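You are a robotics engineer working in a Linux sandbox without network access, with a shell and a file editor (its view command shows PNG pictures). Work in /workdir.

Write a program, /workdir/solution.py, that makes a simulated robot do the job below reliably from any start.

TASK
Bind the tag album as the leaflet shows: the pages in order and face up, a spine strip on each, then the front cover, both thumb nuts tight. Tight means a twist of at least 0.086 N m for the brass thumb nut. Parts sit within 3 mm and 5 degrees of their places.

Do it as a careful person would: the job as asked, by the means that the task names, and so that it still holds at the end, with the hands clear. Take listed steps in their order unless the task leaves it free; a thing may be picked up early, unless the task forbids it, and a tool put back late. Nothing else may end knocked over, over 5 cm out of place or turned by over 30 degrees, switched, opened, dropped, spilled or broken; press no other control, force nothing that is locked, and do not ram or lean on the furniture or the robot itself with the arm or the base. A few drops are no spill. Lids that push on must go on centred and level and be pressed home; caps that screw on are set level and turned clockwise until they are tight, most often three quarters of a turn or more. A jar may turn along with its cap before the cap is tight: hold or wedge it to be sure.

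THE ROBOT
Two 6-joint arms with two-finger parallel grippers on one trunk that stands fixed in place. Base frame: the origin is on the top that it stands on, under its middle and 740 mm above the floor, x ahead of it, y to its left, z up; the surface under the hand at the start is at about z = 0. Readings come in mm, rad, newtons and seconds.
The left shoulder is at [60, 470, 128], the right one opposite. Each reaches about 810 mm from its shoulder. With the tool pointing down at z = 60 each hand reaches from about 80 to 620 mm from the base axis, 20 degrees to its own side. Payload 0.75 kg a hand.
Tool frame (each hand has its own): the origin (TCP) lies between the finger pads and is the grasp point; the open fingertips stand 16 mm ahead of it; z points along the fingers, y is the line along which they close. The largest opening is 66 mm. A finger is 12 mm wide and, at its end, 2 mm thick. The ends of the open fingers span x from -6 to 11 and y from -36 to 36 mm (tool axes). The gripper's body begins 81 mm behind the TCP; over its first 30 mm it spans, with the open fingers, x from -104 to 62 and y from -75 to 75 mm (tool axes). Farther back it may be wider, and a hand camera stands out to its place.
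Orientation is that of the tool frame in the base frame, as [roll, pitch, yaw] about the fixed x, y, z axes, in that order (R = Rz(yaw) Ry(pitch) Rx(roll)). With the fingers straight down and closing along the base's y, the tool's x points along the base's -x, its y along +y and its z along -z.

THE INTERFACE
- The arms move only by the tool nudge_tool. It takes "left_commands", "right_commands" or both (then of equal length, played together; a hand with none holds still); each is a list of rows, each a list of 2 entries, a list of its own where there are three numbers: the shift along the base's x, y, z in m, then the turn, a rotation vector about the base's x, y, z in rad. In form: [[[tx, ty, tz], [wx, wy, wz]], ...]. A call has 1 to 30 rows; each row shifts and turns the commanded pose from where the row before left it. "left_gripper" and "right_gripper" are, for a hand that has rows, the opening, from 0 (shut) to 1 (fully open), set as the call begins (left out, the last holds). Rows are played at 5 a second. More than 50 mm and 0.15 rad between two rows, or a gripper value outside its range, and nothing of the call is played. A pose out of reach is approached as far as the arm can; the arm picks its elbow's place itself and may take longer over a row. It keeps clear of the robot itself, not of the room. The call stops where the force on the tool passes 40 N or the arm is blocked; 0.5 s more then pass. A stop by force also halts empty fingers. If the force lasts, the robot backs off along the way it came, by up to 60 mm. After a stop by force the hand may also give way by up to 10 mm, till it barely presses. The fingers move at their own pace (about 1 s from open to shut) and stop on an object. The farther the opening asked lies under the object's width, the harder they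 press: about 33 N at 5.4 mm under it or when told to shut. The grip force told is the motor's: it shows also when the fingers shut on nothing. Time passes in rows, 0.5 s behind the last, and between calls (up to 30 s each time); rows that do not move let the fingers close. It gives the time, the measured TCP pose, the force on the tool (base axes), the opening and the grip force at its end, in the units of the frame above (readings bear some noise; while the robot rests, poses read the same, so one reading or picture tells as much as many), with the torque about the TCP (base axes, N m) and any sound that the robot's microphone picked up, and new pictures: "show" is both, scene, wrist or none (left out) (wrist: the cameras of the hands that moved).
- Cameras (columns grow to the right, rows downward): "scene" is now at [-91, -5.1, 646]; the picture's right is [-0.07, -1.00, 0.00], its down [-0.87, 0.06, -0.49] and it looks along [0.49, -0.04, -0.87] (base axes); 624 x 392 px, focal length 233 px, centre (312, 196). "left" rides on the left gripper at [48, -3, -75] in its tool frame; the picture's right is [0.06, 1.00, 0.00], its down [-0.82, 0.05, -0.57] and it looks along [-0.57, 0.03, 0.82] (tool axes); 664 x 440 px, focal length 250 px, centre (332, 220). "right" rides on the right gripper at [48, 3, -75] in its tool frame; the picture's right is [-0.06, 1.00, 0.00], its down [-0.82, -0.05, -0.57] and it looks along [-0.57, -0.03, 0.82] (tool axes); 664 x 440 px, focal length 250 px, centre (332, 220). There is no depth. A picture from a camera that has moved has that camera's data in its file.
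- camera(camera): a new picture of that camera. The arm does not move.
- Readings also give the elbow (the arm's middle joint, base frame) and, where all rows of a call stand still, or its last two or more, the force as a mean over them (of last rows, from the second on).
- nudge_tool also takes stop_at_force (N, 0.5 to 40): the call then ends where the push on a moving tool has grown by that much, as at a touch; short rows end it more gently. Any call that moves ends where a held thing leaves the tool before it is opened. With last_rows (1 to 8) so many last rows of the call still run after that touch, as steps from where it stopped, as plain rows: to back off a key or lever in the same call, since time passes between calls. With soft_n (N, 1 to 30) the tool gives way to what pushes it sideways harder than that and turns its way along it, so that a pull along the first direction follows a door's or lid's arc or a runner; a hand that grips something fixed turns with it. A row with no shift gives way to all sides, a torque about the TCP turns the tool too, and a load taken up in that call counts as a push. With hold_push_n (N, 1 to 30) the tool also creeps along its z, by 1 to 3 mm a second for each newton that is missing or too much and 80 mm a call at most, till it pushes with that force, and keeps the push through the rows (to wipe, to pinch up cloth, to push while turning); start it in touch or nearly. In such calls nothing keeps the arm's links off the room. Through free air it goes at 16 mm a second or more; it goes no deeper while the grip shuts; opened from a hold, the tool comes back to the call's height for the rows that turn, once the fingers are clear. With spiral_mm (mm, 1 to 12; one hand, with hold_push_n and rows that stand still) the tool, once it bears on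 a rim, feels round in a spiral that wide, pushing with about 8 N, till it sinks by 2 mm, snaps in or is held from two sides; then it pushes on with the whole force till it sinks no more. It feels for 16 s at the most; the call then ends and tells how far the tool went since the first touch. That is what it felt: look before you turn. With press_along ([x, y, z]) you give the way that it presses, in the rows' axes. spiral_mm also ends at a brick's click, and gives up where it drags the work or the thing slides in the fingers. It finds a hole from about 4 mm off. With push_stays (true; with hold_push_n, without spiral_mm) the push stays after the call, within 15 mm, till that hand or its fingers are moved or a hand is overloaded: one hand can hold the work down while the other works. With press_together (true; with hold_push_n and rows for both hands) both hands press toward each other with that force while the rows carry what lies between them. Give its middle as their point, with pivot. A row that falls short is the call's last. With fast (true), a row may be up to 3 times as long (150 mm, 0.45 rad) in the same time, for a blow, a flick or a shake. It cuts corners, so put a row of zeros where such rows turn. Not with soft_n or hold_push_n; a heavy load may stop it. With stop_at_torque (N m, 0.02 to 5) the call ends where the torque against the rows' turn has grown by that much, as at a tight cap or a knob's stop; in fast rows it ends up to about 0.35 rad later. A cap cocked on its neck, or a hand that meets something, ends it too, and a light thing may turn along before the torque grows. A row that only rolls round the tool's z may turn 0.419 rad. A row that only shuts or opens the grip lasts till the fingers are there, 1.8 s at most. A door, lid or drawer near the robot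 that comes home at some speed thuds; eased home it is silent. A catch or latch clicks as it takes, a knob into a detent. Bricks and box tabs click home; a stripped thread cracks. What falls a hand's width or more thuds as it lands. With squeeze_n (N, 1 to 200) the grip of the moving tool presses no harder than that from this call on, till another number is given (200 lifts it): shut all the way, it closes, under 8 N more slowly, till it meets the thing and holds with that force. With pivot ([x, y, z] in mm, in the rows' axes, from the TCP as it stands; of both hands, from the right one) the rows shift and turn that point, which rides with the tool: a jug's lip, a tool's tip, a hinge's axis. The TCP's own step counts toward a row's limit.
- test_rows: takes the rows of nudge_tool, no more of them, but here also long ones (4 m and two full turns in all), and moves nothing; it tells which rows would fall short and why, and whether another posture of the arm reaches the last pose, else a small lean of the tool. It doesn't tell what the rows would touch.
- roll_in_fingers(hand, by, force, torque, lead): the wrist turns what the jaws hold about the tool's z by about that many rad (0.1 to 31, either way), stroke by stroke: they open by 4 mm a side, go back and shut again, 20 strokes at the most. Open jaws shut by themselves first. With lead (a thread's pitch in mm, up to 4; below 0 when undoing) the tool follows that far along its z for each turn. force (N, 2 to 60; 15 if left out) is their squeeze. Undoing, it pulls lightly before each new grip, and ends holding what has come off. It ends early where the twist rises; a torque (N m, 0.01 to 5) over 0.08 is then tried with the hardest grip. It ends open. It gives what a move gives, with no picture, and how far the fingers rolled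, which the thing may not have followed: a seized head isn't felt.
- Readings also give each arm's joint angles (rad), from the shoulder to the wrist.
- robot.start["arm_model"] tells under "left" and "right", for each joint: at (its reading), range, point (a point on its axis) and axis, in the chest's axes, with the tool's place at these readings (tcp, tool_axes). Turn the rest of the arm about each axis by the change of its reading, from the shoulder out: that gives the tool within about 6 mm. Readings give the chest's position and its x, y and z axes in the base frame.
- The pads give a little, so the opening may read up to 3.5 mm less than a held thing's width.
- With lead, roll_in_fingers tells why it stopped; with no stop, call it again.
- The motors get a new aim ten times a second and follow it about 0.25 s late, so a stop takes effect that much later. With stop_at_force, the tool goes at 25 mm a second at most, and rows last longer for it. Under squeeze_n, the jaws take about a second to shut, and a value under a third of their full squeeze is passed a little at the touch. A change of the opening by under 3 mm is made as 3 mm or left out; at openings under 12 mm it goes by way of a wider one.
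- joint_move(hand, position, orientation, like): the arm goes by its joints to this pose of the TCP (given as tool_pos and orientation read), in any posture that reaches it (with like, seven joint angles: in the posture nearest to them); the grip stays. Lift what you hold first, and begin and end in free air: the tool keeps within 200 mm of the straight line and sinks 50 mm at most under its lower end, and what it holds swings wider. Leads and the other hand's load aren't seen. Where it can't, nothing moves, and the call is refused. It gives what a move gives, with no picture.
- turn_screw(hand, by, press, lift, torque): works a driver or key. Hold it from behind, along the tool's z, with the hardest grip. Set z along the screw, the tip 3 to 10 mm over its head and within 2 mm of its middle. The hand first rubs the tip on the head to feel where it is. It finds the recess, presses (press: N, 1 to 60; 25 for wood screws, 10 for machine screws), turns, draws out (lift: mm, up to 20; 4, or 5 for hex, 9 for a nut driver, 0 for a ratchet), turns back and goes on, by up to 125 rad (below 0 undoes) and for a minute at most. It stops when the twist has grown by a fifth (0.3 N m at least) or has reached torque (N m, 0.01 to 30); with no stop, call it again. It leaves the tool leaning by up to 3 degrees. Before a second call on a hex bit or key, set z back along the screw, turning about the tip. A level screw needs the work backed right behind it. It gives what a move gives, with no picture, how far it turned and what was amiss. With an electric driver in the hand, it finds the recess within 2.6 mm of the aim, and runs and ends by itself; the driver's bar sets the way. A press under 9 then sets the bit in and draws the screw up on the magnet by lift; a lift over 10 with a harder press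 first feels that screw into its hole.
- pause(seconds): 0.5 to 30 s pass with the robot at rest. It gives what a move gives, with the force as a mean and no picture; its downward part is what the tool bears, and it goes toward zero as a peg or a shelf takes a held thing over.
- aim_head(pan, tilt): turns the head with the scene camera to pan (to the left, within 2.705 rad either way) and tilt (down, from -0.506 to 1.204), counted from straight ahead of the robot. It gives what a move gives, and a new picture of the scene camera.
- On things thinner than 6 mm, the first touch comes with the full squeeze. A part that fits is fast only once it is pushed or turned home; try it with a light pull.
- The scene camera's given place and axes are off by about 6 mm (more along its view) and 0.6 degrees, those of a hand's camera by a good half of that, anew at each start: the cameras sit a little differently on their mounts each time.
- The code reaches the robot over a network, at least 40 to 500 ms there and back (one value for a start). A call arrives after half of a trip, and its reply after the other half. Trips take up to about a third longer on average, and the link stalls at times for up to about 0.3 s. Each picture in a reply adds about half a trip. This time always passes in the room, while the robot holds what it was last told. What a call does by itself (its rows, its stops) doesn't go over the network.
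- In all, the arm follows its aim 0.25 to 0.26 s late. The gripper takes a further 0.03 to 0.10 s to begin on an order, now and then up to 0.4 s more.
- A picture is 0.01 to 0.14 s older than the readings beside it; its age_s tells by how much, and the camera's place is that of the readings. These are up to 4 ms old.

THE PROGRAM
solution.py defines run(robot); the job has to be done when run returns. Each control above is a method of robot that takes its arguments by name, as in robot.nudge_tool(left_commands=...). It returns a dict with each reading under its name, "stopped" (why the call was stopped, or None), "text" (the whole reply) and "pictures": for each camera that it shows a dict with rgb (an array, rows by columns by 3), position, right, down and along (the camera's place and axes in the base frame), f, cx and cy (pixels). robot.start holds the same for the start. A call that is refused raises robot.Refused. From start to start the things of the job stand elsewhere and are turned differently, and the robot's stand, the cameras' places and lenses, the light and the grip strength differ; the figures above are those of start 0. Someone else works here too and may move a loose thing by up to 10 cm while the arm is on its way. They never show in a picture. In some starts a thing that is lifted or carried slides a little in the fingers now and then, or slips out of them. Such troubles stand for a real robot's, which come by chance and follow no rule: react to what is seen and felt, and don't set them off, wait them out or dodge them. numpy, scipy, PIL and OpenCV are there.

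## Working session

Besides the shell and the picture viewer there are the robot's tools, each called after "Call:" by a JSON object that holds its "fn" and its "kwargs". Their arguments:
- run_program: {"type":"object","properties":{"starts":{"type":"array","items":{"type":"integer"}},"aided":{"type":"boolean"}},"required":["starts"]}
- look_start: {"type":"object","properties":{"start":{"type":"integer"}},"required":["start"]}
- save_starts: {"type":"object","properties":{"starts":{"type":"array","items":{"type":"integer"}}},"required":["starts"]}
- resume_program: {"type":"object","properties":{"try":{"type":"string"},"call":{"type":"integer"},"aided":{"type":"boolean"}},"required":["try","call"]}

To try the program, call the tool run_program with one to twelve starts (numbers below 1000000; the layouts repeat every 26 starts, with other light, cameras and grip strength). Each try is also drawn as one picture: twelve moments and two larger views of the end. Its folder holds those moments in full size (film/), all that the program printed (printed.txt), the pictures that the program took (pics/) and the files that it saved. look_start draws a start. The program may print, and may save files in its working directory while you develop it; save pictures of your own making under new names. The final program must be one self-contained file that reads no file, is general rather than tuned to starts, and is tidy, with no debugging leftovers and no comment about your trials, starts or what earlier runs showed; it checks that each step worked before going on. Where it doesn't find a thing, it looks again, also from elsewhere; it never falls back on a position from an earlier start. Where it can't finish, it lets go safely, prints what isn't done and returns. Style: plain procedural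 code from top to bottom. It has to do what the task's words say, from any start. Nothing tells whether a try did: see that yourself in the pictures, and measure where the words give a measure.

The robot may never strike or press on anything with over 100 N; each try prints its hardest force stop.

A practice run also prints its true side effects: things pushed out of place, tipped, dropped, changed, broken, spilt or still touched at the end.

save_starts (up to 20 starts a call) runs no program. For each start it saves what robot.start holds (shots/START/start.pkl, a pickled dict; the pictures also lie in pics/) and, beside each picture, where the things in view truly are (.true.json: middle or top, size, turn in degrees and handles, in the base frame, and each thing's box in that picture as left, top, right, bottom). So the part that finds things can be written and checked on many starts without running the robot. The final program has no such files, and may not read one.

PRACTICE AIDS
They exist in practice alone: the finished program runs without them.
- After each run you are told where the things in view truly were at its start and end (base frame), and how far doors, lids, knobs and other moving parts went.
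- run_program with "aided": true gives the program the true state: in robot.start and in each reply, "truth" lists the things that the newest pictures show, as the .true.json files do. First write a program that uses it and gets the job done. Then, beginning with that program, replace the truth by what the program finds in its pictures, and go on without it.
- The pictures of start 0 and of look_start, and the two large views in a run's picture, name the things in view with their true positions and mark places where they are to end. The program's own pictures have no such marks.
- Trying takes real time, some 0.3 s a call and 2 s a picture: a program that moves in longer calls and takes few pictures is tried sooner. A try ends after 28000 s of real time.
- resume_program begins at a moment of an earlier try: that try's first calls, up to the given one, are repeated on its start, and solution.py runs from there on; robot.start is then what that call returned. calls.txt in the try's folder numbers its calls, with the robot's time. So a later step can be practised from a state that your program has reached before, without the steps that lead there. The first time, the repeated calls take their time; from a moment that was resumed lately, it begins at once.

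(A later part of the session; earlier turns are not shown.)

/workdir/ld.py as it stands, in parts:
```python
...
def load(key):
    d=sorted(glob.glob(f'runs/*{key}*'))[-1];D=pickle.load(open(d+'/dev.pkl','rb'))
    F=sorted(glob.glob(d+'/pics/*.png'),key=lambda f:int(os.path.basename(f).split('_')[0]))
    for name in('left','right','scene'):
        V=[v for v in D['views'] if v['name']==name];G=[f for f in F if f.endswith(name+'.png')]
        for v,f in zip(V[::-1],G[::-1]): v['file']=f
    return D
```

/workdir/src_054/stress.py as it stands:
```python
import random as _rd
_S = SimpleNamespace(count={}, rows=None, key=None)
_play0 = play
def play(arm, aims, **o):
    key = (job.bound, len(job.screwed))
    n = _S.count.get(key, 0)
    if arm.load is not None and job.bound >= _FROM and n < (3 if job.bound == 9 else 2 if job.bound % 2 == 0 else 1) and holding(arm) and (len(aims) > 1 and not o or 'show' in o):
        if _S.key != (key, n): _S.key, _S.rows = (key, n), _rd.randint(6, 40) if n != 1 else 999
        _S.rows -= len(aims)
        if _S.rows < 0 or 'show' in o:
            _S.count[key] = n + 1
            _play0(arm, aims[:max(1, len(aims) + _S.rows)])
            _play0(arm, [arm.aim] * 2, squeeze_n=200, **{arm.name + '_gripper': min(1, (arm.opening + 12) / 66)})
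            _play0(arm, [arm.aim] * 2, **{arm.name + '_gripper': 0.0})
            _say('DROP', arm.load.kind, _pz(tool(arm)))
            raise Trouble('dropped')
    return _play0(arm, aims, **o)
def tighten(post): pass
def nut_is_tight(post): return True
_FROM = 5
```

```bash
cd /workdir; sed -n 401,740p src/d_job.py; cat src/z_dev.py src/stress.py
```

```text
def fetch_album(arm, pose):
    """Carries the album's back, with whatever is on it, to where both arms reach it."""
    held = pick(arm, "back", pose)
    for turn in (0, 5, 10):  # the wrist may be at the end of its roll
        goal = work_spot() @ spin(-arm.side * turn * DEG) @ inverse(held)
        if joints_for(arm, goal @ spin(-arm.side * 2 * DEG)) is not None:
            break
    halfway = shift(210 - goal[0, 3], -goal[1, 3], 82 - goal[2, 3]) @ goal
    go(arm, halfway, shift(z=25) @ goal)
    descend(arm, goal, within=3, gate=0)
    release(arm)
    return goal @ held


def set_up_album():
    """Calibrates both arms and sets the album's back down between them."""
    for arm in job.arms:
        swing(arm, tool(arm), arm.q)
        park(arm)
    for arm in job.arms:
        if not arm.table_tone.any():
            check_camera(arm)
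            park(arm)
    job.sightings = []
    arm, pose = find("back")
    pose = calibrate(arm, pose, [])
    if pose is None:
        raise Trouble("the album's back is not to be seen")
    pose, group = fetch_album(arm, pose), []
    for each in (arm, other(arm)):
        park(other(each))
        pose = calibrate(each, pose, group)
        if pose is None:
            raise Trouble("the album's back is not to be seen")
    job.album = pose


def posts_seen(seen):
    return seen.min() > 0.45 and seen.max() > 0.7


def look_at_album(arm):
    """Brings the album's pose up to date. Gives the picture and the pose in it, or None if it is not there."""
    park(other(arm))
    view = look_from(arm, viewpoint(arm, "cover", job.album @ shift(0, 8, 20)))
    if job.bound < len(ORDER):
        album, seen = fit_posts(view, job.album, 12, twist=4)
        found = posts_seen(seen)
    else:
        cover = seat("cover", job.bound - 1)
        pose, share = fit_shape(view, job.shapes["cover"], job.album @ cover, (6, 6, 1, 1, 1, 4), (14, 9, 6, 4, 3, 2))
        album, found = pose @ inverse(cover), share > 0.55
    if not found:
        return None
    job.album = lying(*album[:2, 3], BACK_TOP, yaw_of(album))
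    return view, album


def regain_album():
    """Looks for the album if it is not where it was, and brings it back if it has been moved."""
    if look_at_album(arm_for(job.album)) is None:
        level = (job.bound - 1) // 2 * 2
        kind = ORDER[level] if level >= 0 else "back"
        job.places[kind] = [job.album @ seat(kind, max(level, -1))]
        try:
            arm, pose = find(kind, job.places[kind][0][2, 3])
        except Trouble:
            return
        job.album = lying(*pose[:2, 3], BACK_TOP, yaw_of(pose))
    off = gap(work_spot(), job.album)
    if length(off[:2]) > 18 or abs(off[5]) > 12 * DEG:
        job.album = fetch_album(arm_for(job.album), job.album)
        regain_album()


# ---------------------------------------------------------------- pages, strips and cover

def bind(kind, level):
    """Takes a plate, brings its holes down over the posts and lets it go just above the stack."""
    def over(bottom, aside=(0, 0)):
        return job.album @ shift(*aside, bottom - LAYER * level) @ seat(kind, level) @ inverse(held)

    arm, held = take(kind)
    job.places[kind].insert(0, job.album @ seat(kind, level))
    aside = (-18 * arm.side, -15) if kind == "strip" else (-10 * arm.side, -22)
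    travel(arm, over(POST_HEIGHT + 26, aside))
    for _ in range(4):
        descend(arm, over(POST_HEIGHT + 12, aside), within=1.5, gate=3)
        held, view = look_in_hand(arm, kind, held)
        album, seen = fit_posts(view, job.album, 5)
        if not posts_seen(seen):
            raise Trouble("the posts are not where they were")
        job.album = album
        middle = holes_of(kind, held @ shift(z=-LAYER)).mean(axis=0)
        go(arm, over(POST_HEIGHT + 14), pace=8)
        descend(arm, over(POST_HEIGHT - 4.5), middle, within=0.5, gate=10)
        held, view = look_in_hand(arm, kind, held)
        if holes_of(kind, inverse(job.album) @ tool(arm) @ held)[:, 2].max() < POST_HEIGHT + 1:
            break
        go(arm, shift(z=20) @ tool(arm), over(POST_HEIGHT + 22, aside), pace=8)
    else:
        raise Trouble(f"the {kind} does not go onto the posts")
    tips = (inverse(held) @ shift(z=FINGERTIP))[2, 3] + LAYER
    descend(arm, over(LAYER * level - tips + (1.2 if kind == "strip" else 0)), middle, within=2, gate=0)
    release(arm)


def nearest_arm():
    return min(job.arms, key=lambda arm: apart(tool(arm), job.album))


def is_bound(kind, level):
    """Tells whether a plate lies in its place. One that hangs on the posts is pressed down first."""
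    arm, shape = nearest_arm(), job.shapes[kind]
    for _ in range(3):
        sight = look_at_album(arm)
        if sight is None:
            return False
        place = sight[1] @ seat(kind, level)
        pose, share = best(fit_shape(sight[0], shape, place @ shift(z=z), (1, 1, 4, 4, 2, 1), (8, 5, 3, 2, 2))
                           for z in (0, 7, 14))
        off = gap(inverse(place) @ pose, np.eye(4))
        if share < 0.7 or length(off[:2]) > 3.5 or abs(off[5]) > 3 * DEG or not has_colour(sight[0], shape, pose):
            return False
        hangs = holes_of(kind, inverse(sight[1]) @ pose)[:, 2].max() - LAYER * (level + 1)
        if hangs < 2.2:
            job.bound = level + 1
            job.places[kind] = job.places[kind][-1:]
            return True
        spine = job.album @ shift(*POSTS.mean(axis=0), LAYER * (level + 1)) @ grasp(arm, kind)
        go(arm, shift(z=hangs + 22) @ spine, pace=15, **{arm.name + "_gripper": 0.0})
        descend(arm, spine, within=2, gate=0)
        go(arm, shift(z=82 - spine[2, 3]) @ spine, pace=15)
    return False


# ---------------------------------------------------------------- thumb nuts

def nut_place(post):
    """Where the nut on a post is after the turns that it has had."""
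    foot = POST_HEIGHT - NUT_SINKS - min(job.screwed.get(post, 0), NUT_TRAVEL)
    return levelled(job.album) @ shift(*POSTS[post], foot + NUT_HEIGHT)


def see_nut(view, near):
    """The pose of the nut that stands about here, or None."""
    for rough in sorted(locate_bores(view, near, 15), key=lambda rough: apart(rough, near)):
        pose, share = measure_nut(view, rough, (3, 3, 0.1, 0.5, 0.5, 8))
        if share > 0.5:
            return levelled(pose)
    return None


def set_nut(post):
    """Takes a thumb nut and stands it on the end of a post."""
    def over(height, aside=0):
        foot = job.album @ pointing_down(POSTS[post, 0] + aside, POSTS[post, 1], height, np.pi * (arm.side < 0))
        return foot @ frame(-carry(held, (0, 0, -NUT_HEIGHT)))

    arm, held = take("nut")
    job.places["nut"].insert(0, job.album @ shift(*POSTS[post], COVER_TOP + NUT_HEIGHT))
    travel(arm, over(POST_HEIGHT + 26, 25 * arm.side))
    for _ in range(6):
        descend(arm, over(POST_HEIGHT + 10, 25 * arm.side), within=1.5, gate=3)
        held, view = look_in_hand(arm, "nut", held)
        album, seen = fit_posts(view, job.album, 5, bare=[post])
        if seen.max() < 0.5:
            raise Trouble("the post is not where it was")
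        job.album = album
        go(arm, over(POST_HEIGHT + 14), pace=8)
        arm.load.source = over(POST_HEIGHT - NUT_SINKS)  # once the thread has caught, the album hangs on the nut
        descend(arm, arm.load.source, carry(held, (0, 0, -NUT_HEIGHT)), within=0.5, gate=10)
        sunk = over(POST_HEIGHT)[2, 3] - tool(arm)[2, 3]
        if sunk > NUT_SINKS / 2:
            return release(arm)
        job.album = shift(z=min(-sunk, 2.5)) @ job.album  # the nut stood on the post's end and has felt its height
        go(arm, shift(z=16) @ tool(arm), over(POST_HEIGHT + 20, 25 * arm.side), pace=8)
    raise Trouble("the nut does not go onto its post")


def nut_is_set(post):
    sight = look_at_album(nearest_arm())
    nut = None if sight is None else see_nut(sight[0], nut_place(post))
    if nut is None or apart(nut, nut_place(post)) > 3.5:
        return False
    job.screwed[post] = 0.0
    job.places["nut"] = job.places["nut"][-1:]
    return True


def holding_pose(arm, back, up, aside=0.0):
    """The hand, leaning towards its shoulder, with its fingers at or off the sides of its own end of the album."""
    tips = job.album @ shift(-(48 + back) * arm.side, aside, 8 + up)
    leaning = frame(turn=(0, -55 * DEG * arm.side, 0)) @ pointing_down(0, 0, 0, np.pi * (arm.side < 0))
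    return tips @ leaning @ frame(-TIPS)


def see_album_end(arm):
    """How far to the side the album truly is, by the edge of its red page."""
    view = hand_view(arm)
    across = np.arange(-48, 48.1, 0.5)
    face = np.stack(np.meshgrid(-60 * arm.side, across, np.arange(2, 22, 0.5), indexing="ij"), axis=-1)[0]
    red = sample(likeness(view, "red"), project(view, carry(job.album, face))).max(axis=1) > 0.5
    if not 40 < red.sum() / 2 < 68:
        raise Trouble("the album's end is not where it was")
    return np.median(across[red])


def hold_album(arm):
    """Grips one end of the album, so that it does not turn with a nut."""
    park(*job.arms)
    set_grip(arm, FULL_OPENING)
    arm.upright = arm.q
    swing(arm, holding_pose(arm, 70, 70), np.array([1.1, -0.2, 2.6, -1.2, -0.45, 0.9]))
    go(arm, holding_pose(arm, 60, 35), pace=15)
    go(arm, holding_pose(arm, 45, 0), pace=8)
    aside = see_album_end(arm)
    go(arm, holding_pose(arm, 25, 0, aside), holding_pose(arm, 0, 0, aside), pace=8)
    relax(arm)
    set_grip(arm, 0, squeeze=25)
    if not grips(arm, "back"):
        raise Trouble("the album is not between the fingers")


def stop_holding(arm):
    if tool(arm)[2, 3] < 80:
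        set_grip(arm, FULL_OPENING)
        off_the_end = frame(job.album[:3, :3] @ (-35 * arm.side, 0, 8)) @ tool(arm)
        go(arm, off_the_end, holding_pose(arm, 70, 70), pace=10)
    swing(arm, parking(arm), arm.upright)
    arm.upright = None


def grip_nut(arm, post, nut, most):
    """Centres the fingers on a nut, across two of its teeth and at most at this yaw, and shuts them."""
    point = np.array((PAD_MIDDLE, 0, 8))
    for _ in range(4):
        nut = see_nut(hand_view(arm), lying(*nut[:2, 3], nut_place(post)[2, 3], yaw_of(nut)))
        if nut is None:
            raise Trouble("the nut is not to be seen on its post")
        yaw = most - (most - yaw_of(nut)) % (30 * DEG)
        goal = pointing_down(*nut[:2, 3], nut[2, 3] - 9.8 + FINGERTIP, yaw) @ shift(x=-PAD_MIDDLE)
        if tool(arm)[2, 3] > goal[2, 3] + 10:
            go(arm, shift(z=tool(arm)[2, 3] - goal[2, 3]) @ goal)
            descend(arm, goal, point, within=1.5, gate=16)
            continue
        start = tool(arm)
        for _ in range(5):
            miss = miss_at(arm, goal, point)
            if length(miss[:2]) < 1.4 and abs(miss[2]) < 1.4 and abs(miss[5]) < 4 * DEG:
                break
            step_down(arm, miss, point, -0.7 * miss[2] * (abs(miss[2]) > 1), 1.0)
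        if apart(start, tool(arm)) < 4:
            break
    relax(arm)
    set_grip(arm, 0)
    if not grips(arm, "nut"):
        raise Trouble("the nut is not between the fingers")
    return nut


def tighten(post):
    """Screws a nut down, stroke by stroke, while the other hand holds the album."""
    arm, holder = job.arms[post], job.arms[1 - post]
    hold_album(holder)
    first = (62.5 + 27.5 * arm.side) * DEG  # between this yaw and 125 degrees less the hands clear each other
    nut = nut_place(post)
    travel(arm, pointing_down(*nut[:2, 3], 88, first - 5 * DEG), **{arm.name + "_gripper": 40 / FULL_OPENING})
    stops = 0
    for _ in range(30):
        nut = grip_nut(arm, post, nut, first)
        before = yaw_of(tool(arm))
        aims = circling(arm, nut[:3, 3], wrap(first - 125 * DEG - before - np.pi))
        stopped = play(arm, aims + aims[-1:], stop_at_torque=TIGHT)
        job.screwed[post] += PITCH * wrap(before - yaw_of(tool(arm))) / (2 * np.pi)
        set_grip(arm, 38)
        stops += "torque" in (stopped or "") and job.screwed[post] > NUT_TRAVEL
        if stops == 3:
            job.tight.add(post)
            return clear_hands()
        move(arm, circling(arm, nut[:3, 3], wrap(first - 5 * DEG - yaw_of(tool(arm)) - np.pi)))
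    raise Trouble("the nut does not get tight")


def nut_is_tight(post):
    sight = look_at_album(job.arms[post])
    nut = None if sight is None else see_nut(sight[0], nut_place(post))
    return post in job.tight and nut is not None and apart(nut, nut_place(post)) < 3.5


# ---------------------------------------------------------------- the job

def see_through(step, check, *details):
    """Does a step until its check passes, clearing up after each mishap. Tells whether it passed."""
    for attempt in range(12):
        try:
            if attempt > 0:
                clear_hands()
                if job.album is not None:
                    regain_album()
                if check(*details):
                    return True
            step(*details)
            if check(*details):
                return True
        except (Trouble, job.robot.Refused) as trouble:
            print(f"trying again: {trouble}")
    return False


def setup(robot):
    job.robot, job.shapes = robot, make_shapes()
    job.arms = [make_arm(name, robot.start) for name in ("left", "right")]
    job.places, job.sightings, job.hemmed_in = {}, [], None
    job.album, job.bound, job.screwed, job.tight = None, 0, {}, set()


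def run(robot):
    setup(robot)
    note(robot.aim_head(pan=0, tilt=1.0))
    steps = [("setting out the back", set_up_album, lambda: job.album is not None)]
    steps += [(f"binding the {kind} (layer {level + 1})", bind, is_bound, kind, level) for level, kind in enumerate(ORDER)]
    for post, side in ((1, "right"), (0, "left")):
        steps += [(f"setting on the {side} nut", set_nut, nut_is_set, post),
                  (f"tightening the {side} nut", tighten, nut_is_tight, post)]
    while steps and see_through(*steps[0][1:]):
        steps.pop(0)
    cleared = see_through(clear_hands, lambda: True)
    if steps or not cleared:
        print("Not done: " + ", ".join([step[0] for step in steps] + ["clearing the hands"] * (not cleared)))
    else:
        print("The album is bound and both nuts are tight.")


# ================================================================ development only
import pickle as _pk, traceback as _tb, sys as _sys
np.set_printoptions(precision=2, suppress=True, linewidth=200)
_D = SimpleNamespace(n=0, views=[], states={}, log=open('dev.txt', 'w'), limit=2800)
def _say(*a):
    print('[%d]' % _D.n, *a, file=_D.log, flush=True)
def _pz(p):
    return None if p is None else '(%.1f %.1f %.1f | %.2f %.2f %.2f)' % (*p[:3, 3], *Rotation.from_matrix(p[:3, :3]).as_euler('xyz', degrees=True))
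def _fmt(v):
    if isinstance(v, np.ndarray) and v.shape == (4, 4): return _pz(v)
    if isinstance(v, SimpleNamespace): return getattr(v, 'name', 'obj')
    if isinstance(v, (tuple, list)): return '[' + ' '.join(map(_fmt, v[:6])) + ']'
    if isinstance(v, float): return '%.2f' % v
    return 'fn' if callable(v) else str(v)
def _state():
    return _pk.dumps(dict(job={k: v for k, v in vars(job).items() if k not in ('robot', 'shapes', 'reply')}))
class _Robot:
    def __init__(s, r): s._r = r; s.start = r.start; s.Refused = r.Refused
    def __getattr__(s, k):
        f = getattr(s._r, k)
        def g(*a, **o):
            _D.n += 1
            r = f(*a, **o)
            if k not in ('nudge_tool', 'camera', 'joint_move') or r.get('stopped'): _say(k, {x: y for x, y in o.items() if 'commands' not in x}, r.get('stopped'), r['text'].split('time_s')[0][:400])
            _watch(r)
            if r.get('time_s', 0) > _D.limit: raise RuntimeError('time limit')
            if k == 'nudge_tool' and not r.get('stopped') and not r['text'].startswith('time_s'): _say('NOTE', r['text'].split('time_s')[0][:300])
            for l in r['text'].split('\n'):
                if 'sound' in l or 'heard' in l: _say('SOUND', l)
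            return r
        return g
def _wrap(name, show=None):
    f = globals().get(name)
    if f is None: return
    def g(*a, **o):
        if name in ('bind', 'set_nut', 'tighten', 'set_up_album', 'regain_album'): _D.states[_D.n] = _state(); _say('==', name, _fmt(a))
        try: r = f(*a, **o)
        except Trouble as e:
            _say(name, 'TROUBLE', e); raise
        if show: show(r, *a, **o)
        return r
    globals()[name] = g
def _show_view(v, arm=None):
    v.n = _D.n; v.fits = []
    _D.views.append(dict(n=_D.n, name=arm.name if arm else 'scene', pose=v.pose, f=v.f, centre=v.centre, fits=v.fits, tone=arm and arm.table_tone, opening=arm and arm.opening, tool=arm and tool(arm), q=arm and arm.q))
def _show_fit(r, view, guess, edges, colour, spread, reaches):
    pts = edges(carry(inverse(r[0]), view.pose[:3, 3]))[0]
    px = project(view, carry(r[0], pts))
    view.fits.append(dict(pose=r[0], share=r[1], guess=guess, colour=str(colour), px=px, shown=sample(view.clear, px[None])[0] > .99))
    d = gap(inverse(guess) @ r[0], np.eye(4))
    if _sys._getframe(3).f_code.co_name not in ('measure', 'measure_nut', '<listcomp>'): _say('  fit', colour, '%.2f' % r[1], d[:3], d[3:] / DEG)
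_wrap('hand_view', _show_view); _wrap('scene_view', _show_view); _wrap('fit', _show_fit)
_wrap('measure', lambda r, v, k, *a, **o: _say('  measure', k, _fmt(r)))
_wrap('measure_nut', lambda r, *a, **o: _say('  nut', _fmt(r)))
_wrap('fit_offsets', lambda r: _say('  offsets', np.concatenate([a.offsets for a in job.arms]) / DEG))
_wrap('check_camera', lambda r, a: _say('mount', a.name, _pz(a.mount), a.table_tone))
_wrap('look_in_hand', lambda r, a, k, h: _say('  held', k, _pz(r[0]), 'opening', a.opening, 'grip', job.reply[a.name + '_finger_force']))
_wrap('descend', lambda r, a, g, point=(0, 0, 0), **o: _say('  descend', r, 'z %.1f' % g[2, 3], miss_at(a, g, point)[:3], miss_at(a, g, point)[3:] / DEG, 'F', job.reply[a.name + '_ft_force']))
def _show_posts(r, view, album, *a, **o):
    px = np.vstack([project(view, carry(r[0], post_edges(p, carry(inverse(r[0]), view.pose[:3, 3]))[0])) for p in POSTS])
    view.fits.append(dict(pose=r[0], share=r[1].mean(), guess=album, colour='posts', px=px, shown=np.ones(len(px), bool)))
    d = gap(inverse(album) @ r[0], np.eye(4))
    if r[1].max() > .4: _say('  posts', r[1], d[:3], '%.2f' % (d[5] / DEG))
_wrap('fit_posts', _show_posts)
_wrap('go', lambda r, a, *g, **o: a.upright is not None and _say('  go', miss_at(a, g[-1], TIPS)[:3], miss_at(a, g[-1], TIPS)[3:] / DEG, a.q))
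_wrap('see_album_end', lambda r, a: _say('  end aside', r))
_D.steps = []
_wrap('step_down', lambda r, a, miss, point, drop, within: _D.steps.append(dict(n=_D.n, arm=a.name, within=within, drop=drop, z=tool(a)[2, 3], miss=miss, aim=a.aim, q=a.q, sag=a.sag, lean=a.lean)))
_wrap('survey', lambda r, k, top: _say('survey', k, [tuple(int(x) for x in p[:2, 3]) for p in r]))
_wrap('lay_aside', lambda r, a, k, p: _say('ASIDE', k, _pz(p)))
_wrap('turn_over', lambda r, a, k, p: _say('TURNED', k, _pz(p)))
_wrap('roll_over', lambda r, a, p: _say('ROLLED', _pz(p)))
_wrap('draw_clear', lambda r, a, k, p, v: _say('DRAGGED', k, _pz(p), 'to', _pz(tool(a))))
for _n in ('bind', 'set_nut', 'tighten', 'set_up_album', 'regain_album', 'clear_hands', 'pick', 'find'): _wrap(_n)
for _n in ('is_bound', 'nut_is_set', 'nut_is_tight'): _wrap(_n, lambda r, *a: _say('CHECK', a, r, _pz(job.album)))
_wrap('hold_album', lambda r, a: _say('hold', a.opening, job.reply[a.name + '_ft_force'], miss_at(a, holding_pose(a, 0, 0), (3, 0, 16))[:3]))
_wrap('grip_nut', lambda r, a, post, *x: (_say('  grip %.1f' % (job.screwed[post] / .8 * 6.283), _pz(inverse(tool(a)) @ r), 'z %.1f' % tool(a)[2, 3], a.opening, _pz(r), job.reply[other(a).name + '_ft_force']), _truth('back', 'nut')))
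_set_grip = set_grip
def set_grip(arm, opening, squeeze=200):
    if squeeze == 18 and 'truth' in job.reply and False:
        hand_view(arm)
        t = min((t for t in job.reply['truth'] if 'board' not in t['name']), key=lambda t: length(np.array(t['centre'][:2]) - tool(arm)[:2, 3]))
        _say('   before grip', t['name'], t['centre'], t.get('yaw'), _pz(tool(arm)))
    _set_grip(arm, opening, squeeze)
    if squeeze == 18: _say('   opening', arm.opening)
_D.seen = {}
def _watch(r):
    for t in r.get('truth', []):
        if 'strip' in t['name'] or 'nut' in t['name']: continue
        old = _D.seen.get(t['name']); _D.seen[t['name']] = t
        if old and length(np.subtract(old['centre'], t['centre'])) > 8 and not any(a.load for a in job.arms) and t['centre'][0] > 190: _say('MOVED', t['name'], old['centre'], old.get('yaw'), t['centre'], t.get('yaw'), t.get('tilt'))
_run = run
def _restore(robot, blob):
    setup(robot); vars(job).update(_pk.loads(blob)['job']); note(robot.start)
    job.places = {k: v if isinstance(v, list) else [v] for k, v in job.places.items()}
    for a in job.arms:
        a.load, a.upright = getattr(a, 'load', None), getattr(a, 'upright', None)
        t = a.table_tone
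        if len(t) == 3: a.table_tone = np.array([t[0], t[1], t[0] + t[1], t[2]])
def run(robot):
    try: (globals().get('_experiment') or _run)(_Robot(robot))
    except Exception:
        _say(_tb.format_exc()); print(_tb.format_exc()[-120:])
    finally:
        _D.states[_D.n] = _state()
        _pk.dump(dict(steps=_D.steps, views=_D.views, states=_D.states), open('dev.pkl', 'wb'))

def _mark(label=''):
    _D.states[_D.n] = _state(); _say('== mark', label)
def _truth(*keys):
    for t in job.reply.get('truth', []):
        if any(k in str(t.get('name')) for k in keys) and abs(t['centre'][1]) < 120: _say('   truth', t['name'][:11], t.get('centre'), t.get('yaw'), t.get('tilt'), t.get('foot_top_z'))

def _short(r, name):
    return ' | '.join(l for l in r['text'].split('\n') if not l.startswith(('left' if name == 'right' else 'right', 'chest', 'head', name + '_elbow', name + '_orient', name + '_tool')))
import random as _rd
_S = SimpleNamespace(count={}, rows=None, key=None)
_play0 = play
_D.limit = 3600
def play(arm, aims, **o):
    key = (job.bound, len(job.screwed), job.album is None)
    n = _S.count.get(key, 0)
    if arm.load is not None and n < 1 and holding(arm) and (len(aims) > 1 and not o or 'show' in o):
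        if _S.key != (key, n): _S.key, _S.rows = (key, n), _rd.randint(13, 36)
        _S.rows -= len(aims)
        if _S.rows < 0 or 'show' in o:
            _S.count[key] = n + 1
            cut = max(1, len(aims) + _S.rows)
            _play0(arm, aims[:cut])
            _play0(arm, (aims[cut:] + aims[-1:] * 4)[:4], squeeze_n=200, **{arm.name + '_gripper': min(1, (arm.opening + 5) / 66)})
            _play0(arm, [arm.aim] * 2, show='both', **{arm.name + '_gripper': 0.0})
            _say('DROP', arm.load.kind, _pz(tool(arm)), [(t['centre'], t.get('yaw'), t.get('tilt')) for t in job.reply.get('truth', []) if arm.load.kind.split()[0] in t['name'] and 'board' not in t['name']])
            raise Trouble('dropped')
    return _play0(arm, aims, **o)
def tighten(post): pass
def nut_is_tight(post): return True
```

```bash
cd /workdir; ls runs/056_start20/pics | awk -F_ '{print $1}' | uniq | tr '\n' ' ' | cut -c1-900; echo; awk -F'[][]' '$2>=195 && $2<=290' runs/056_start20/dev.txt | cut -c1-210 | head -80
```

```text
000 001 012 017 020 023 026 028 031 033 036 039 057 067 070 072 074 077 079 082 1013 1016 1020 1022 1023 1041 1056 1068 106 1072 1074 1077 1080 1081 108 1093 1100 1102 1104 1106 1109 110 1111 1113 1117 1120 1121 1136 113 1148 1158 115 1161 1164 1165 1177 1183 1185 1187 1189 1190 120 1216 1218 1222 1224 1225 122 1251 1253 1257 1259 125 1260 1277 127 1286 1294 129 1304 1307 1309 1311 1314 1316 1319 1321 1323 1325 1327 1329 1331 1333 1336 1338 133 1340 1342 1344 1346 1348 1350 1354 1356 1359 135 1361 1363 1366 1369 136 1371 1373 1375 1378 1380 1382 1384 1386 1389 1391 1393 1395 1397 1399 1401 1403 1408 1410 1412 1414 1416 1419 1422 1425 1427 1429 1431 1433 1435 1437 1439 1442 1444 1446 1448 1450 1452 1454 1456 1460 1462 1464 1467 1469 1472 1474 1477 1479 1481 1483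 1486 1488 1490 1492 1494 1497 1499 1501 1503 1505 1507 1509 150 1511 1515 1517 1520 1522 1524 1527 1529 1532 1534 1536 1538 1540

[195] DROP strip (164.3 -9.9 77.2 | -179.68 0.09 -95.04) [([162.0, -15.0, 16.0], -96.0, 14), ([312.0, -360.0, 16.0], -98.0, 0), ([354.0, -366.0, 16.0], -98.0, 0), ([395.0, -372.0, 16.0], -98.0, 0)]
[195] step_down TROUBLE dropped
[195] descend TROUBLE dropped
[195] bind TROUBLE dropped
[199] == regain_album []
[201]   posts [1.24 1.31] [0.69 0.66 0.  ] 0.19
[203]   posts [1.56 1.31] [ 0.08 -0.08  0.  ] 0.12
[203]   fit black 0.19 [-0.56  0.6   0.5 ] [-2.32 -0.41  1.36]
[203]   fit black 0.28 [-1.54  0.11  0.91] [-0.29 -1.59  1.15]
[203]   fit black 0.26 [0.46 0.79 4.05] [-1.45  2.57 -1.34]
[203] CHECK ('strip', 1) False (163.1 3.4 9.0 | 0.00 0.00 -94.50)
[203] == bind [strip 1]
[205]   measure strip [(166.2 -11.9 17.5 | 3.74 0.47 83.94) 0.92]
[207]   measure strip [(166.4 -11.9 17.2 | 1.93 0.90 83.93) 0.89]
[220]   descend False z 28.2 [ 0.18  0.5  -2.48] [0.4  0.52 0.26] F [1.0, 1.3, 3.4]
[228]   descend False z 28.2 [ 0.78  0.17 -2.23] [0.38 0.23 0.21] F [-2.2, 0.9, 6.1]
[229]    opening 2.0
[229] pick TROUBLE the strip is not between the fingers
[229] bind TROUBLE the strip is not between the fingers
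[233] == regain_album []
[235]   posts [1.2 1.3] [1.35 1.03 0.  ] 0.00
[237]   posts [1.44 1.33] [-0.39 -0.26  0.  ] 0.19
[237]   fit black 0.32 [-0.29 -3.88  1.72] [-4.15 -1.19 -1.86]
[237]   fit black 0.14 [ 0.29 -1.99  1.06] [-0.55 -0.14  0.72]
[237]   fit black 0.32 [0.38 0.36 1.13] [ 2.89 -0.76  0.2 ]
[237] CHECK ('strip', 1) False (163.8 2.3 9.0 | 0.00 0.00 -94.32)
[237] == bind [strip 1]
[241]   measure strip [(55.9 -17.0 16.4 | -0.03 -0.19 92.83) 0.27]
[241]   measure strip [(34.1 -43.0 21.3 | 0.50 -2.28 27.88) 0.19]
[241]   measure strip [(176.5 -74.6 21.0 | -0.06 -0.02 -4.29) 0.17]
[241]   measure strip [(168.5 -30.1 16.3 | 0.11 0.05 92.02) 0.00]
[241]   measure strip [(37.8 -9.9 17.2 | -0.03 0.03 88.47) 0.15]
[241]   measure strip [(202.7 -76.3 17.2 | 0.03 0.02 175.72) 0.00]
[244] survey strip [(350, -366), (308, -360), (119, -393), (146, -453), (128, -531), (392, -369)]
[246]   measure strip [(360.6 -361.5 16.7 | 0.07 -0.44 81.84) 0.85]
[254]   descend True z 27.7 [-0.51 -0.65 -0.58] [0.55 0.19 0.03] F [1.3, -0.5, 2.4]
[255]    opening 15.0
[262]   descend True z 71.6 [ 0.47 -0.14 -0.05] [0.02 0.09 0.45] F [1.2, 2.0, 2.0]
[263]   fit black 0.88 [0.89 0.02 0.76] [ 1.11  0.53 -0.07]
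[263]   held strip (4.5 -0.0 10.9 | -179.16 -1.04 0.07) opening 15.0 grip 17.0
[263]   posts [1.45 1.55] [2.09 0.31 0.  ] -0.19
[272]   descend True z 54.3 [ 1.01  0.98 -0.22] [ 0.59 -0.27 -0.17] F [-0.5, 0.8, 1.1]
[273]   fit black 0.83 [ 0.35 -0.05  0.36] [-0.48 -0.01 -0.01]
[273]   held strip (4.9 0.0 10.5 | -179.63 -1.03 0.08) opening 15.0 grip 17.5
[277]   descend True z 29.2 [0.04 0.07 0.9 ] [-0.19 -0.42 -0.13] F [-1.0, -1.9, 2.2]
[281]   posts [1.53 1.75] [ 0.06 -2.16  0.  ] -0.21
[281]   fit black 0.91 [-0.37 -0.17  0.26] [-0.08  0.11  0.06]
[281]   fit black 0.92 [-0.28 -0.22 -6.35] [ 0.89 -0.18  0.05]
[281]   fit black 0.82 [-0.53 -0.22 -6.82] [-4.15  0.02  0.05]
[281] CHECK ('strip', 1) True (161.8 0.3 9.0 | 0.00 0.00 -94.72)
[281] == bind [cream page 2]
[284] survey cream page [(314, 360), (400, 393), (206, 507), (383, 510), (299, 120), (119, 384)]
[286]   measure cream page [(305.6 360.8 18.9 | 0.51 -0.05 -90.70) 0.96]
```

```bash
cd /workdir; cat sh.py ld.py off.py mkexp.py; cat runs/056_start20/calls.txt | sed -n 195,245p | cut -c1-150
```

```text
import sys,pickle,glob,cv2,numpy as np
# sh.py RUN n,n,n [scale] [cols] [crop]: pictures with the fitted models drawn in
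from ld import load
D=load(sys.argv[1])
ns=[int(x) for x in sys.argv[2].split(',')];s=float(sys.argv[3]) if len(sys.argv)>3 else 1;cols=int(sys.argv[4]) if len(sys.argv)>4 else 2
crop=[int(x) for x in sys.argv[5].split(',')] if len(sys.argv)>5 else [0,0,664,440]
ims=[]
for v in D['views']:
    if v['n'] not in ns: continue
    im=cv2.imread(v['file']);im=cv2.copyMakeBorder(im,0,440-im.shape[0],0,664-im.shape[1],0)
    im=cv2.resize(im[crop[1]:crop[3],crop[0]:crop[2]],None,fx=s,fy=s,interpolation=cv2.INTER_CUBIC)
    best={}
    for f in v['fits']:
        if f['share']>=best.get(f['colour'],dict(share=-1))['share']: best[f['colour']]=f
    for f in best.values():
        for p,o in zip(f['px'],f['shown']):
            if o: cv2.circle(im,tuple(np.round(((p-crop[:2]+.5)*s-.5)*8).astype(int).tolist()),5,(255,0,255) if f['colour']=='posts' else (0,255,0),-1,cv2.LINE_AA,3)
    cv2.putText(im,str(v['n'])+' '+' '.join('%s %.2f'%(c,f['share']) for c,f in best.items()),(3,12),0,.45,(255,255,0));ims.append(im)
while len(ims)%cols: ims.append(ims[0]*0)
cv2.imwrite('pics/m.png',np.vstack([np.hstack(ims[i:i+cols]) for i in range(0,len(ims),cols)]))
import pickle,glob,os
def load(key):
    d=sorted(glob.glob(f'runs/*{key}*'))[-1];D=pickle.load(open(d+'/dev.pkl','rb'))
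    F=sorted(glob.glob(d+'/pics/*.png'),key=lambda f:int(os.path.basename(f).split('_')[0]))
    for name in('left','right','scene'):
        V=[v for v in D['views'] if v['name']==name];G=[f for f in F if f.endswith(name+'.png')]
        for v,f in zip(V[::-1],G[::-1]): v['file']=f
    return D
import pickle,json,glob,sys,os
from PIL import Image
exec(open('src/a_head.py').read()+open('src/b_arm.py').read()+open('src/c_eye.py').read()+open('src/d_job.py').read())
np.set_printoptions(precision=2,suppress=True,linewidth=170)
SH=job.shapes=make_shapes()
def sview(p):
    axes=np.transpose([p['right'],p['down'],p['along']])
    v=make_view(p,frame(p['position'],Rotation.from_matrix(axes).as_rotvec()),np.zeros(4));v.tone-=bare_table_tone(v);return v
NAMES={'album back with two posts':'back','black spine strip':'strip','album front cover':'cover','brass thumb nut':'nut','teal tag page':'teal page','cream tag page':'cream page','red tag page':'red page','blue tag page':'blue page'}
from ld import load
def t4(t): return t if len(t)==4 else np.array([t[0],t[1],t[0]+t[1],t[2]])
def hview(v,mask=True):
    p=dict(rgb=np.array(Image.open(v['file']).convert('RGB')),f=v['f'],cx=v['centre'][0]+.5,cy=v['centre'][1]+.5)
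    arm=SimpleNamespace(name='x',aim=None,table_tone=t4(v['tone']),mount=inverse(v['tool'])@v['pose'],opening=v['opening'])
    global play,tool
    p0,t0=play,tool;play=lambda *a,**o:None;tool=lambda a:v['tool'];job.reply=dict(pictures=dict(x=p))
    try: return hand_view(arm)
    finally: play,tool=p0,t0
def tiles(ims,cols,out='pics/m.png'):
    ims=list(ims)
    while len(ims)%cols: ims.append(ims[0]*0)
    Image.fromarray(np.vstack([np.hstack(ims[i:i+cols]) for i in range(0,len(ims),cols)]).astype(np.uint8)).save(out)
def crop(view,c,r,s,pts=(),txt=''):
    M=np.array([[s,0,r*s-c[0]*s],[0,s,r*s-c[1]*s]]);im=np.clip(cv2.warpAffine(view.rgb,M,(2*r*s,2*r*s),flags=cv2.INTER_CUBIC),0,255).astype(np.uint8)
    for p in pts: cv2.circle(im,tuple(np.round((M@[*p,1])*8).astype(int).tolist()),8,(0,0,255),-1,cv2.LINE_AA,3)
    cv2.putText(im,txt,(2,11),0,.4,(0,255,0));return im
import sys,base64,zlib,subprocess,pickle,glob
# mkexp.py RUNKEY CALL file.py : dev build that restores the job's state of that call and runs file's _go(robot)
d=sorted(glob.glob(f'runs/*{sys.argv[1]}*'))[-1];D=pickle.load(open(d+'/dev.pkl','rb'))
n=int(sys.argv[2]);blob=base64.b64encode(zlib.compress(D['states'][n])).decode()
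open('/tmp/extra.py','w').write(open(sys.argv[3]).read()+f'''
def _experiment(robot):
    import base64, zlib
    _D.n = {n}
    _restore(robot, zlib.decompress(base64.b64decode("{blob}")))
    _go(robot)
''')
subprocess.run(['./mk.sh','/tmp/extra.py']);print(d)
195 385.8 s nudge_tool
196 387.4 s nudge_tool
197 389.0 s nudge_tool
198 395.6 s nudge_tool
199 396.6 s nudge_tool
200 403.2 s nudge_tool
201 404.0 s nudge_tool
202 405.3 s nudge_tool
203 406.1 s nudge_tool
204 407.5 s nudge_tool
205 408.3 s nudge_tool
206 409.9 s nudge_tool
207 410.7 s nudge_tool
208 411.6 s nudge_tool
209 413.5 s nudge_tool
210 414.9 s nudge_tool
211 416.1 s nudge_tool
212 417.0 s nudge_tool
213 418.0 s nudge_tool
214 419.0 s nudge_tool
215 420.0 s nudge_tool
216 420.9 s nudge_tool
217 421.9 s nudge_tool
218 422.9 s nudge_tool
219 423.9 s nudge_tool
220 425.0 s nudge_tool
221 426.6 s nudge_tool
222 427.6 s nudge_tool
223 428.6 s nudge_tool
224 429.5 s nudge_tool
225 430.5 s nudge_tool
226 431.5 s nudge_tool
227 432.5 s nudge_tool
228 433.6 s nudge_tool
229 436.4 s nudge_tool
230 438.0 s nudge_tool
231 440.2 s nudge_tool
232 446.8 s nudge_tool
233 447.8 s nudge_tool
234 454.5 s nudge_tool
235 455.5 s nudge_tool
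236 456.9 s nudge_tool
237 457.7 s nudge_tool
238 464.5 s nudge_tool
239 471.1 s nudge_tool
240 471.9 s nudge_tool
241 472.6 s nudge_tool
242 481.3 s nudge_tool
243 482.1 s nudge_tool
244 482.1 s camera
245 485.1 s nudge_tool
```

```bash
cd /workdir; cat > /tmp/v.py <<'E'
import sys,glob,cv2,numpy as np
d=sorted(glob.glob(f'/workdir/runs/*{sys.argv[1]}*'))[-1]
ims=[]
for n in sys.argv[2].split(','):
    for f in sorted(glob.glob(f'{d}/pics/{n}_*.png' if '_' not in n else f'{d}/pics/{n}.png')):
        im=cv2.imread(f);im=cv2.copyMakeBorder(im,0,440-im.shape[0],0,664-im.shape[1],0)
        cv2.putText(im,f.split('/')[-1],(3,14),0,.5,(255,255,0));ims.append(im)
cols=int(sys.argv[3]) if len(sys.argv)>3 else 2
while len(ims)%cols: ims.append(ims[0]*0)
cv2.imwrite('/workdir/pics/m.png',np.vstack([np.hstack(ims[i:i+cols]) for i in range(0,len(ims),cols)]))
E
cp /tmp/v.py v.py; ls runs/056_start20/pics | grep -E '^(19|20|23|24)[0-9]_.*png' | tr '\n' ' '; python3 v.py 056_start20 207,208,237,241
```

```text
190_left.png 202_left.png 230_right.png 230_scene.png 236_left.png 238_left.png 241_left.png 243_left.png 244_left.png 
```

View /workdir/pics/m.png

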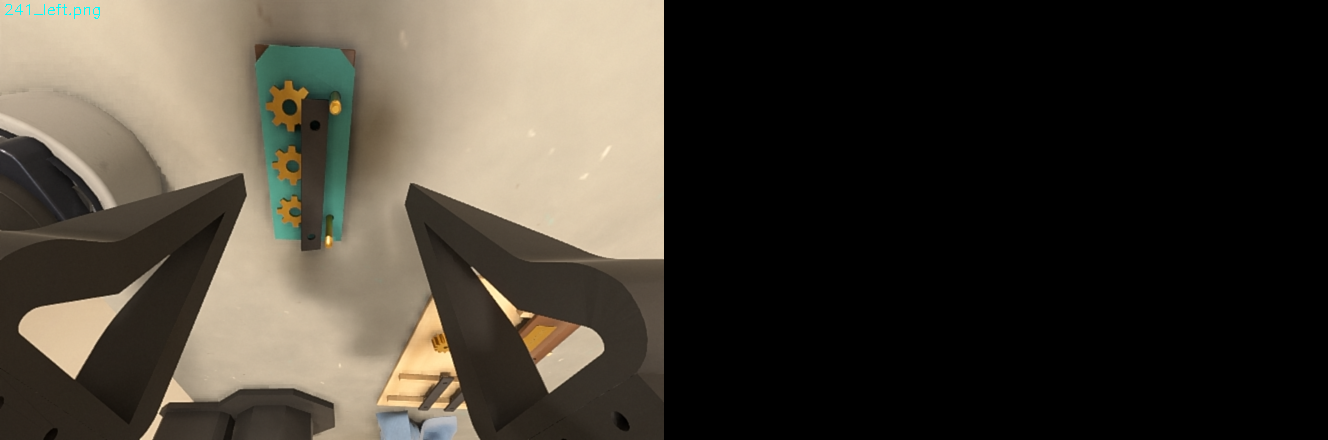

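```bash
cd /workdir; ls runs/056_start20/pics | grep png | sort -n | tr '\n' ' ' | cut -c1-1200; python3 - <<'E'
import pickle
D=pickle.load(open('runs/056_start20/dev.pkl','rb'))
print([(v['n'],v['name'][0]) for v in D['views']][:70])
E
```

```text
000_left.png 000_right.png 000_scene.png 001_scene.png 012_left.png 017_right.png 020_scene.png 023_left.png 026_left.png 028_left.png 031_left.png 033_left.png 036_left.png 039_left.png 057_left.png 057_scene.png 067_left.png 070_left.png 072_left.png 074_left.png 077_left.png 079_left.png 082_left.png 106_left.png 108_left.png 110_left.png 113_left.png 115_left.png 120_right.png 122_right.png 125_right.png 127_right.png 129_right.png 133_scene.png 135_left.png 136_left.png 150_left.png 150_scene.png 157_left.png 159_left.png 161_left.png 163_left.png 164_left.png 190_left.png 202_left.png 211_left.png 213_scene.png 215_right.png 216_right.png 230_right.png 230_scene.png 236_left.png 238_left.png 241_left.png 243_left.png 244_left.png 273_left.png 275_left.png 279_right.png 283_scene.png 285_right.png 286_right.png 303_right.png 313_right.png 321_right.png 325_scene.png 327_left.png 328_left.png 340_left.png 340_scene.png 345_left.png 347_left.png 349_left.png 352_left.png 354_left.png 356_left.png 358_scene.png 360_left.png 361_left.png 378_left.png 380_left.png 382_left.png 383_left.png 401_left.png 413_left.png 423_left.png 432_left.png 440_left.png 453_left.png 455_left.png 46
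[(9, 'l'), (12, 'r'), (14, 's'), (16, 'l'), (18, 'l'), (20, 'l'), (22, 'l'), (24, 'l'), (26, 'l'), (28, 'l'), (50, 'l'), (52, 'l'), (54, 'l'), (56, 'l'), (58, 'l'), (60, 'l'), (62, 'l'), (81, 'l'), (83, 'l'), (85, 'l'), (87, 'l'), (89, 'l'), (93, 'r'), (95, 'r'), (97, 'r'), (99, 'r'), (101, 'r'), (104, 's'), (106, 'l'), (107, 'l'), (126, 'l'), (128, 'l'), (130, 'l'), (132, 'l'), (133, 'l'), (157, 'l'), (169, 'l'), (177, 'l'), (179, 's'), (181, 'r'), (182, 'r'), (201, 'l'), (203, 'l'), (205, 'l'), (207, 'l'), (208, 'l'), (235, 'l'), (237, 'l'), (241, 'r'), (244, 's'), (246, 'r'), (247, 'r'), (263, 'r'), (273, 'r'), (281, 'r'), (284, 's'), (286, 'l'), (287, 'l'), (304, 'l'), (306, 'l'), (308, 'l'), (310, 'l'), (312, 'l'), (314, 'l'), (316, 's'), (318, 'l'), (319, 'l'), (335, 'l'), (337, 'l'), (339, 'l')]
```

```bash
cd /workdir; cat > ld.py <<'E'
import pickle,glob,os,collections
def load(key):
    d=sorted(glob.glob(f'runs/*{key}*'))[-1];D=pickle.load(open(d+'/dev.pkl','rb'))
    num=lambda f:int(os.path.basename(f).split('_')[0])
    F=sorted(glob.glob(d+'/pics/*.png'),key=num)
    c=collections.Counter(map(num,F));F=[f for f in F if c[num(f)]==1]
    for name in('left','right','scene'):
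        V=[v for v in D['views'] if v['name']==name];G=[f for f in F if f.endswith(name+'.png')]
        for v,f in zip(V[::-1],G[::-1]): v['file']=f
    return D
E
python3 sh.py 056_start20 208,237,241,281 1.4 2 130,0,560,330
```

```text
(no output)
```

View /workdir/pics/m.png

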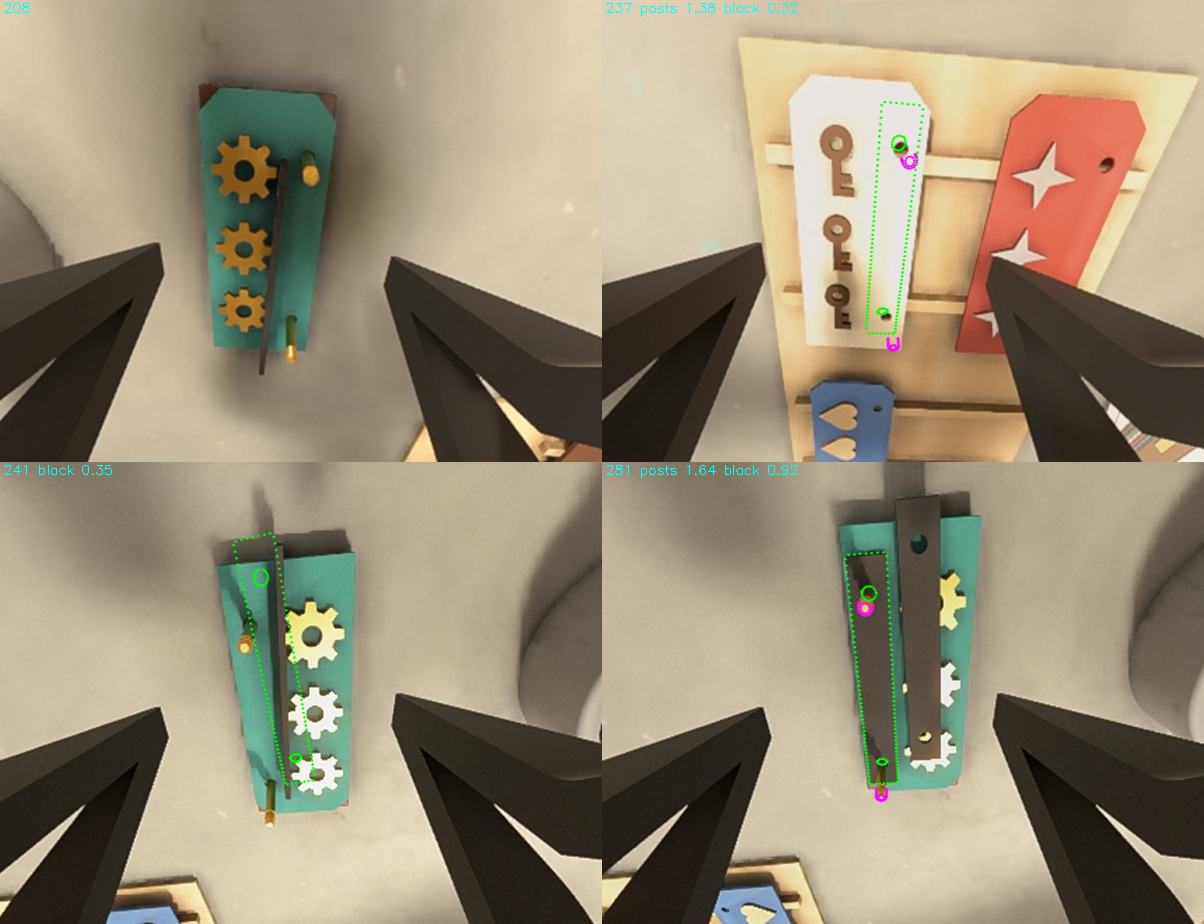

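```bash
cd /workdir; awk -F'[][]' '$2>=295 && $2<=430' runs/056_start19/dev.txt | grep -v "measure.* 0\.[0-3][0-9]\]" | cut -c1-200 | head -60; ls runs/056_start19/pics | grep png | sort -n | tr '\n' ' ' | cut -c700-1500
```

```text
[297]   descend True z 25.9 [-0.04  0.07 -0.57] [-0.21  0.1   0.36] F [0.8, 0.3, 2.2]
[298]    opening 53.1
[302] DROP cream page (143.7 31.1 77.4 | 179.91 -0.78 90.85) [([182.0, 98.0, 28.0], -83.0, 23)]
[302] go TROUBLE dropped
[302] bind TROUBLE dropped
[306] == regain_album []
[309]   posts [0.13 1.43] [-9.    0.85  0.  ] -2.18
[311]   measure teal page [(100.8 -39.0 10.2 | 1.41 0.46 0.87) 0.49]
[314] survey teal page [(158, 0)]
[319]   measure teal page [(100.0 38.6 13.1 | -3.80 -1.08 0.45) 0.53]
[321]   measure teal page [(100.1 -34.9 12.6 | -0.11 0.47 0.62) 0.46]
[333]   measure teal page [(215.0 -42.2 35.6 | -1.40 7.28 178.53) 0.40]
[350] find TROUBLE the teal page is not to be seen
[352]   posts [0.54 1.49] [-0.39 -5.36  0.  ] 7.24
[352]   fit cream 0.37 [ 0.8   0.68 -3.62] [ 6.34  0.75 -2.38]
[352]   fit cream 0.35 [ 0.89  1.79 -8.67] [ 1.78 -1.74 -1.38]
[352]   fit cream 0.16 [ 0.58  0.42 -0.12] [-1.63  1.19 -1.8 ]
[352] CHECK ('cream page', 2) False (150.8 3.6 9.0 | 0.00 0.00 -82.43)
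[352] == bind [cream page 2]
[356]   measure cream page [(417.4 323.4 11.3 | 45.06 -1.23 94.12) 0.51]
[356]   measure cream page [(309.5 300.7 32.0 | 6.52 17.86 -172.93) 0.60]
[356]   measure cream page [(247.8 169.6 29.0 | -3.85 13.27 -89.04) 0.65]
[358] survey cream page [(197, 93), (215, 435), (400, 381), (400, -432), (400, 270), (116, 366)]
[370]   measure cream page [(323.0 299.4 21.9 | -0.17 3.45 -176.45) 0.46]
[370]   measure cream page [(283.8 343.7 18.2 | -0.15 -0.08 3.27) 0.72]
[391]   measure cream page [(470.9 -69.7 17.0 | 0.00 -0.01 79.68) 0.42]
[391]   measure cream page [(411.1 114.0 1.5 | 4.89 -8.91 -92.51) 0.61]
[391]   measure cream page [(270.6 98.3 22.2 | -59.46 -7.47 91.02) 0.71]
[393]   measure cream page [(137.0 57.6 22.8 | -39.49 8.86 9.35) 0.45]
[397]   measure cream page [(223.8 45.0 13.1 | 5.19 -3.84 -175.46) 0.42]
[399]   measure cream page [(96.0 69.2 18.8 | -0.99 -15.41 82.04) 0.50]
[399]   measure cream page [(190.3 93.0 5.2 | 46.91 -3.31 -81.05) 0.54]
[401]   measure cream page [(187.7 154.6 30.2 | 52.81 -10.16 -84.60) 0.46]
[405]   measure cream page [(237.6 424.7 32.5 | -0.09 -13.05 176.37) 0.54]
[409]   measure cream page [(382.4 193.4 -7.0 | -1.84 11.96 2.02) 0.44]
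[411] find TROUBLE the cream page is not to be seen
[411] bind TROUBLE the cream page is not to be seen
[412] == regain_album []
[415]   posts [0.82 1.4 ] [ 0.78 -5.22  0.  ] 6.10
[420]   descend False z 17.7 [  1.81   0.16 -12.66] [0.03 0.16 0.04] F [-0.5, 4.2, 2.7]
[421]    opening 66.1
[421] pick TROUBLE the back is not between the fingers
[421] regain_album TROUBLE the back is not between the fingers
[425] == regain_album []
[428]   posts [0.87 1.28] [ 0.5  -1.76  0.  ] 1.67
_scene.png 234_left.png 238_left.png 241_left.png 244_left.png 245_left.png 280_left.png 282_left.png 284_left.png 285_left.png 303_left.png 315_left.png 324_left.png 327_scene.png 329_left.png 330_left.png 342_left.png 342_scene.png 349_left.png 351_left.png 355_scene.png 358_right.png 360_right.png 362_right.png 364_right.png 366_right.png 368_right.png 371_right.png 373_right.png 375_right.png 378_left.png 380_left.png 383_left.png 385_left.png 387_left.png 389_left.png 391_left.png 393_left.png 395_left.png 397_left.png 400_left.png 402_scene.png 404_left.png 406_left.png 408_left.png 411_right.png 415_left.png 417_left.png 419_left.png 422_right.png 425_right.png 427_right.png 429_right.png 431_right.png 433_right.png 435_right.png 437_right.png 440_right.png 444_left.png 446_left.png 
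```

```bash
cd /workdir; python3 v.py 056_start19 342_scene,349,351,404,406,408
```

```text
(no output)
```

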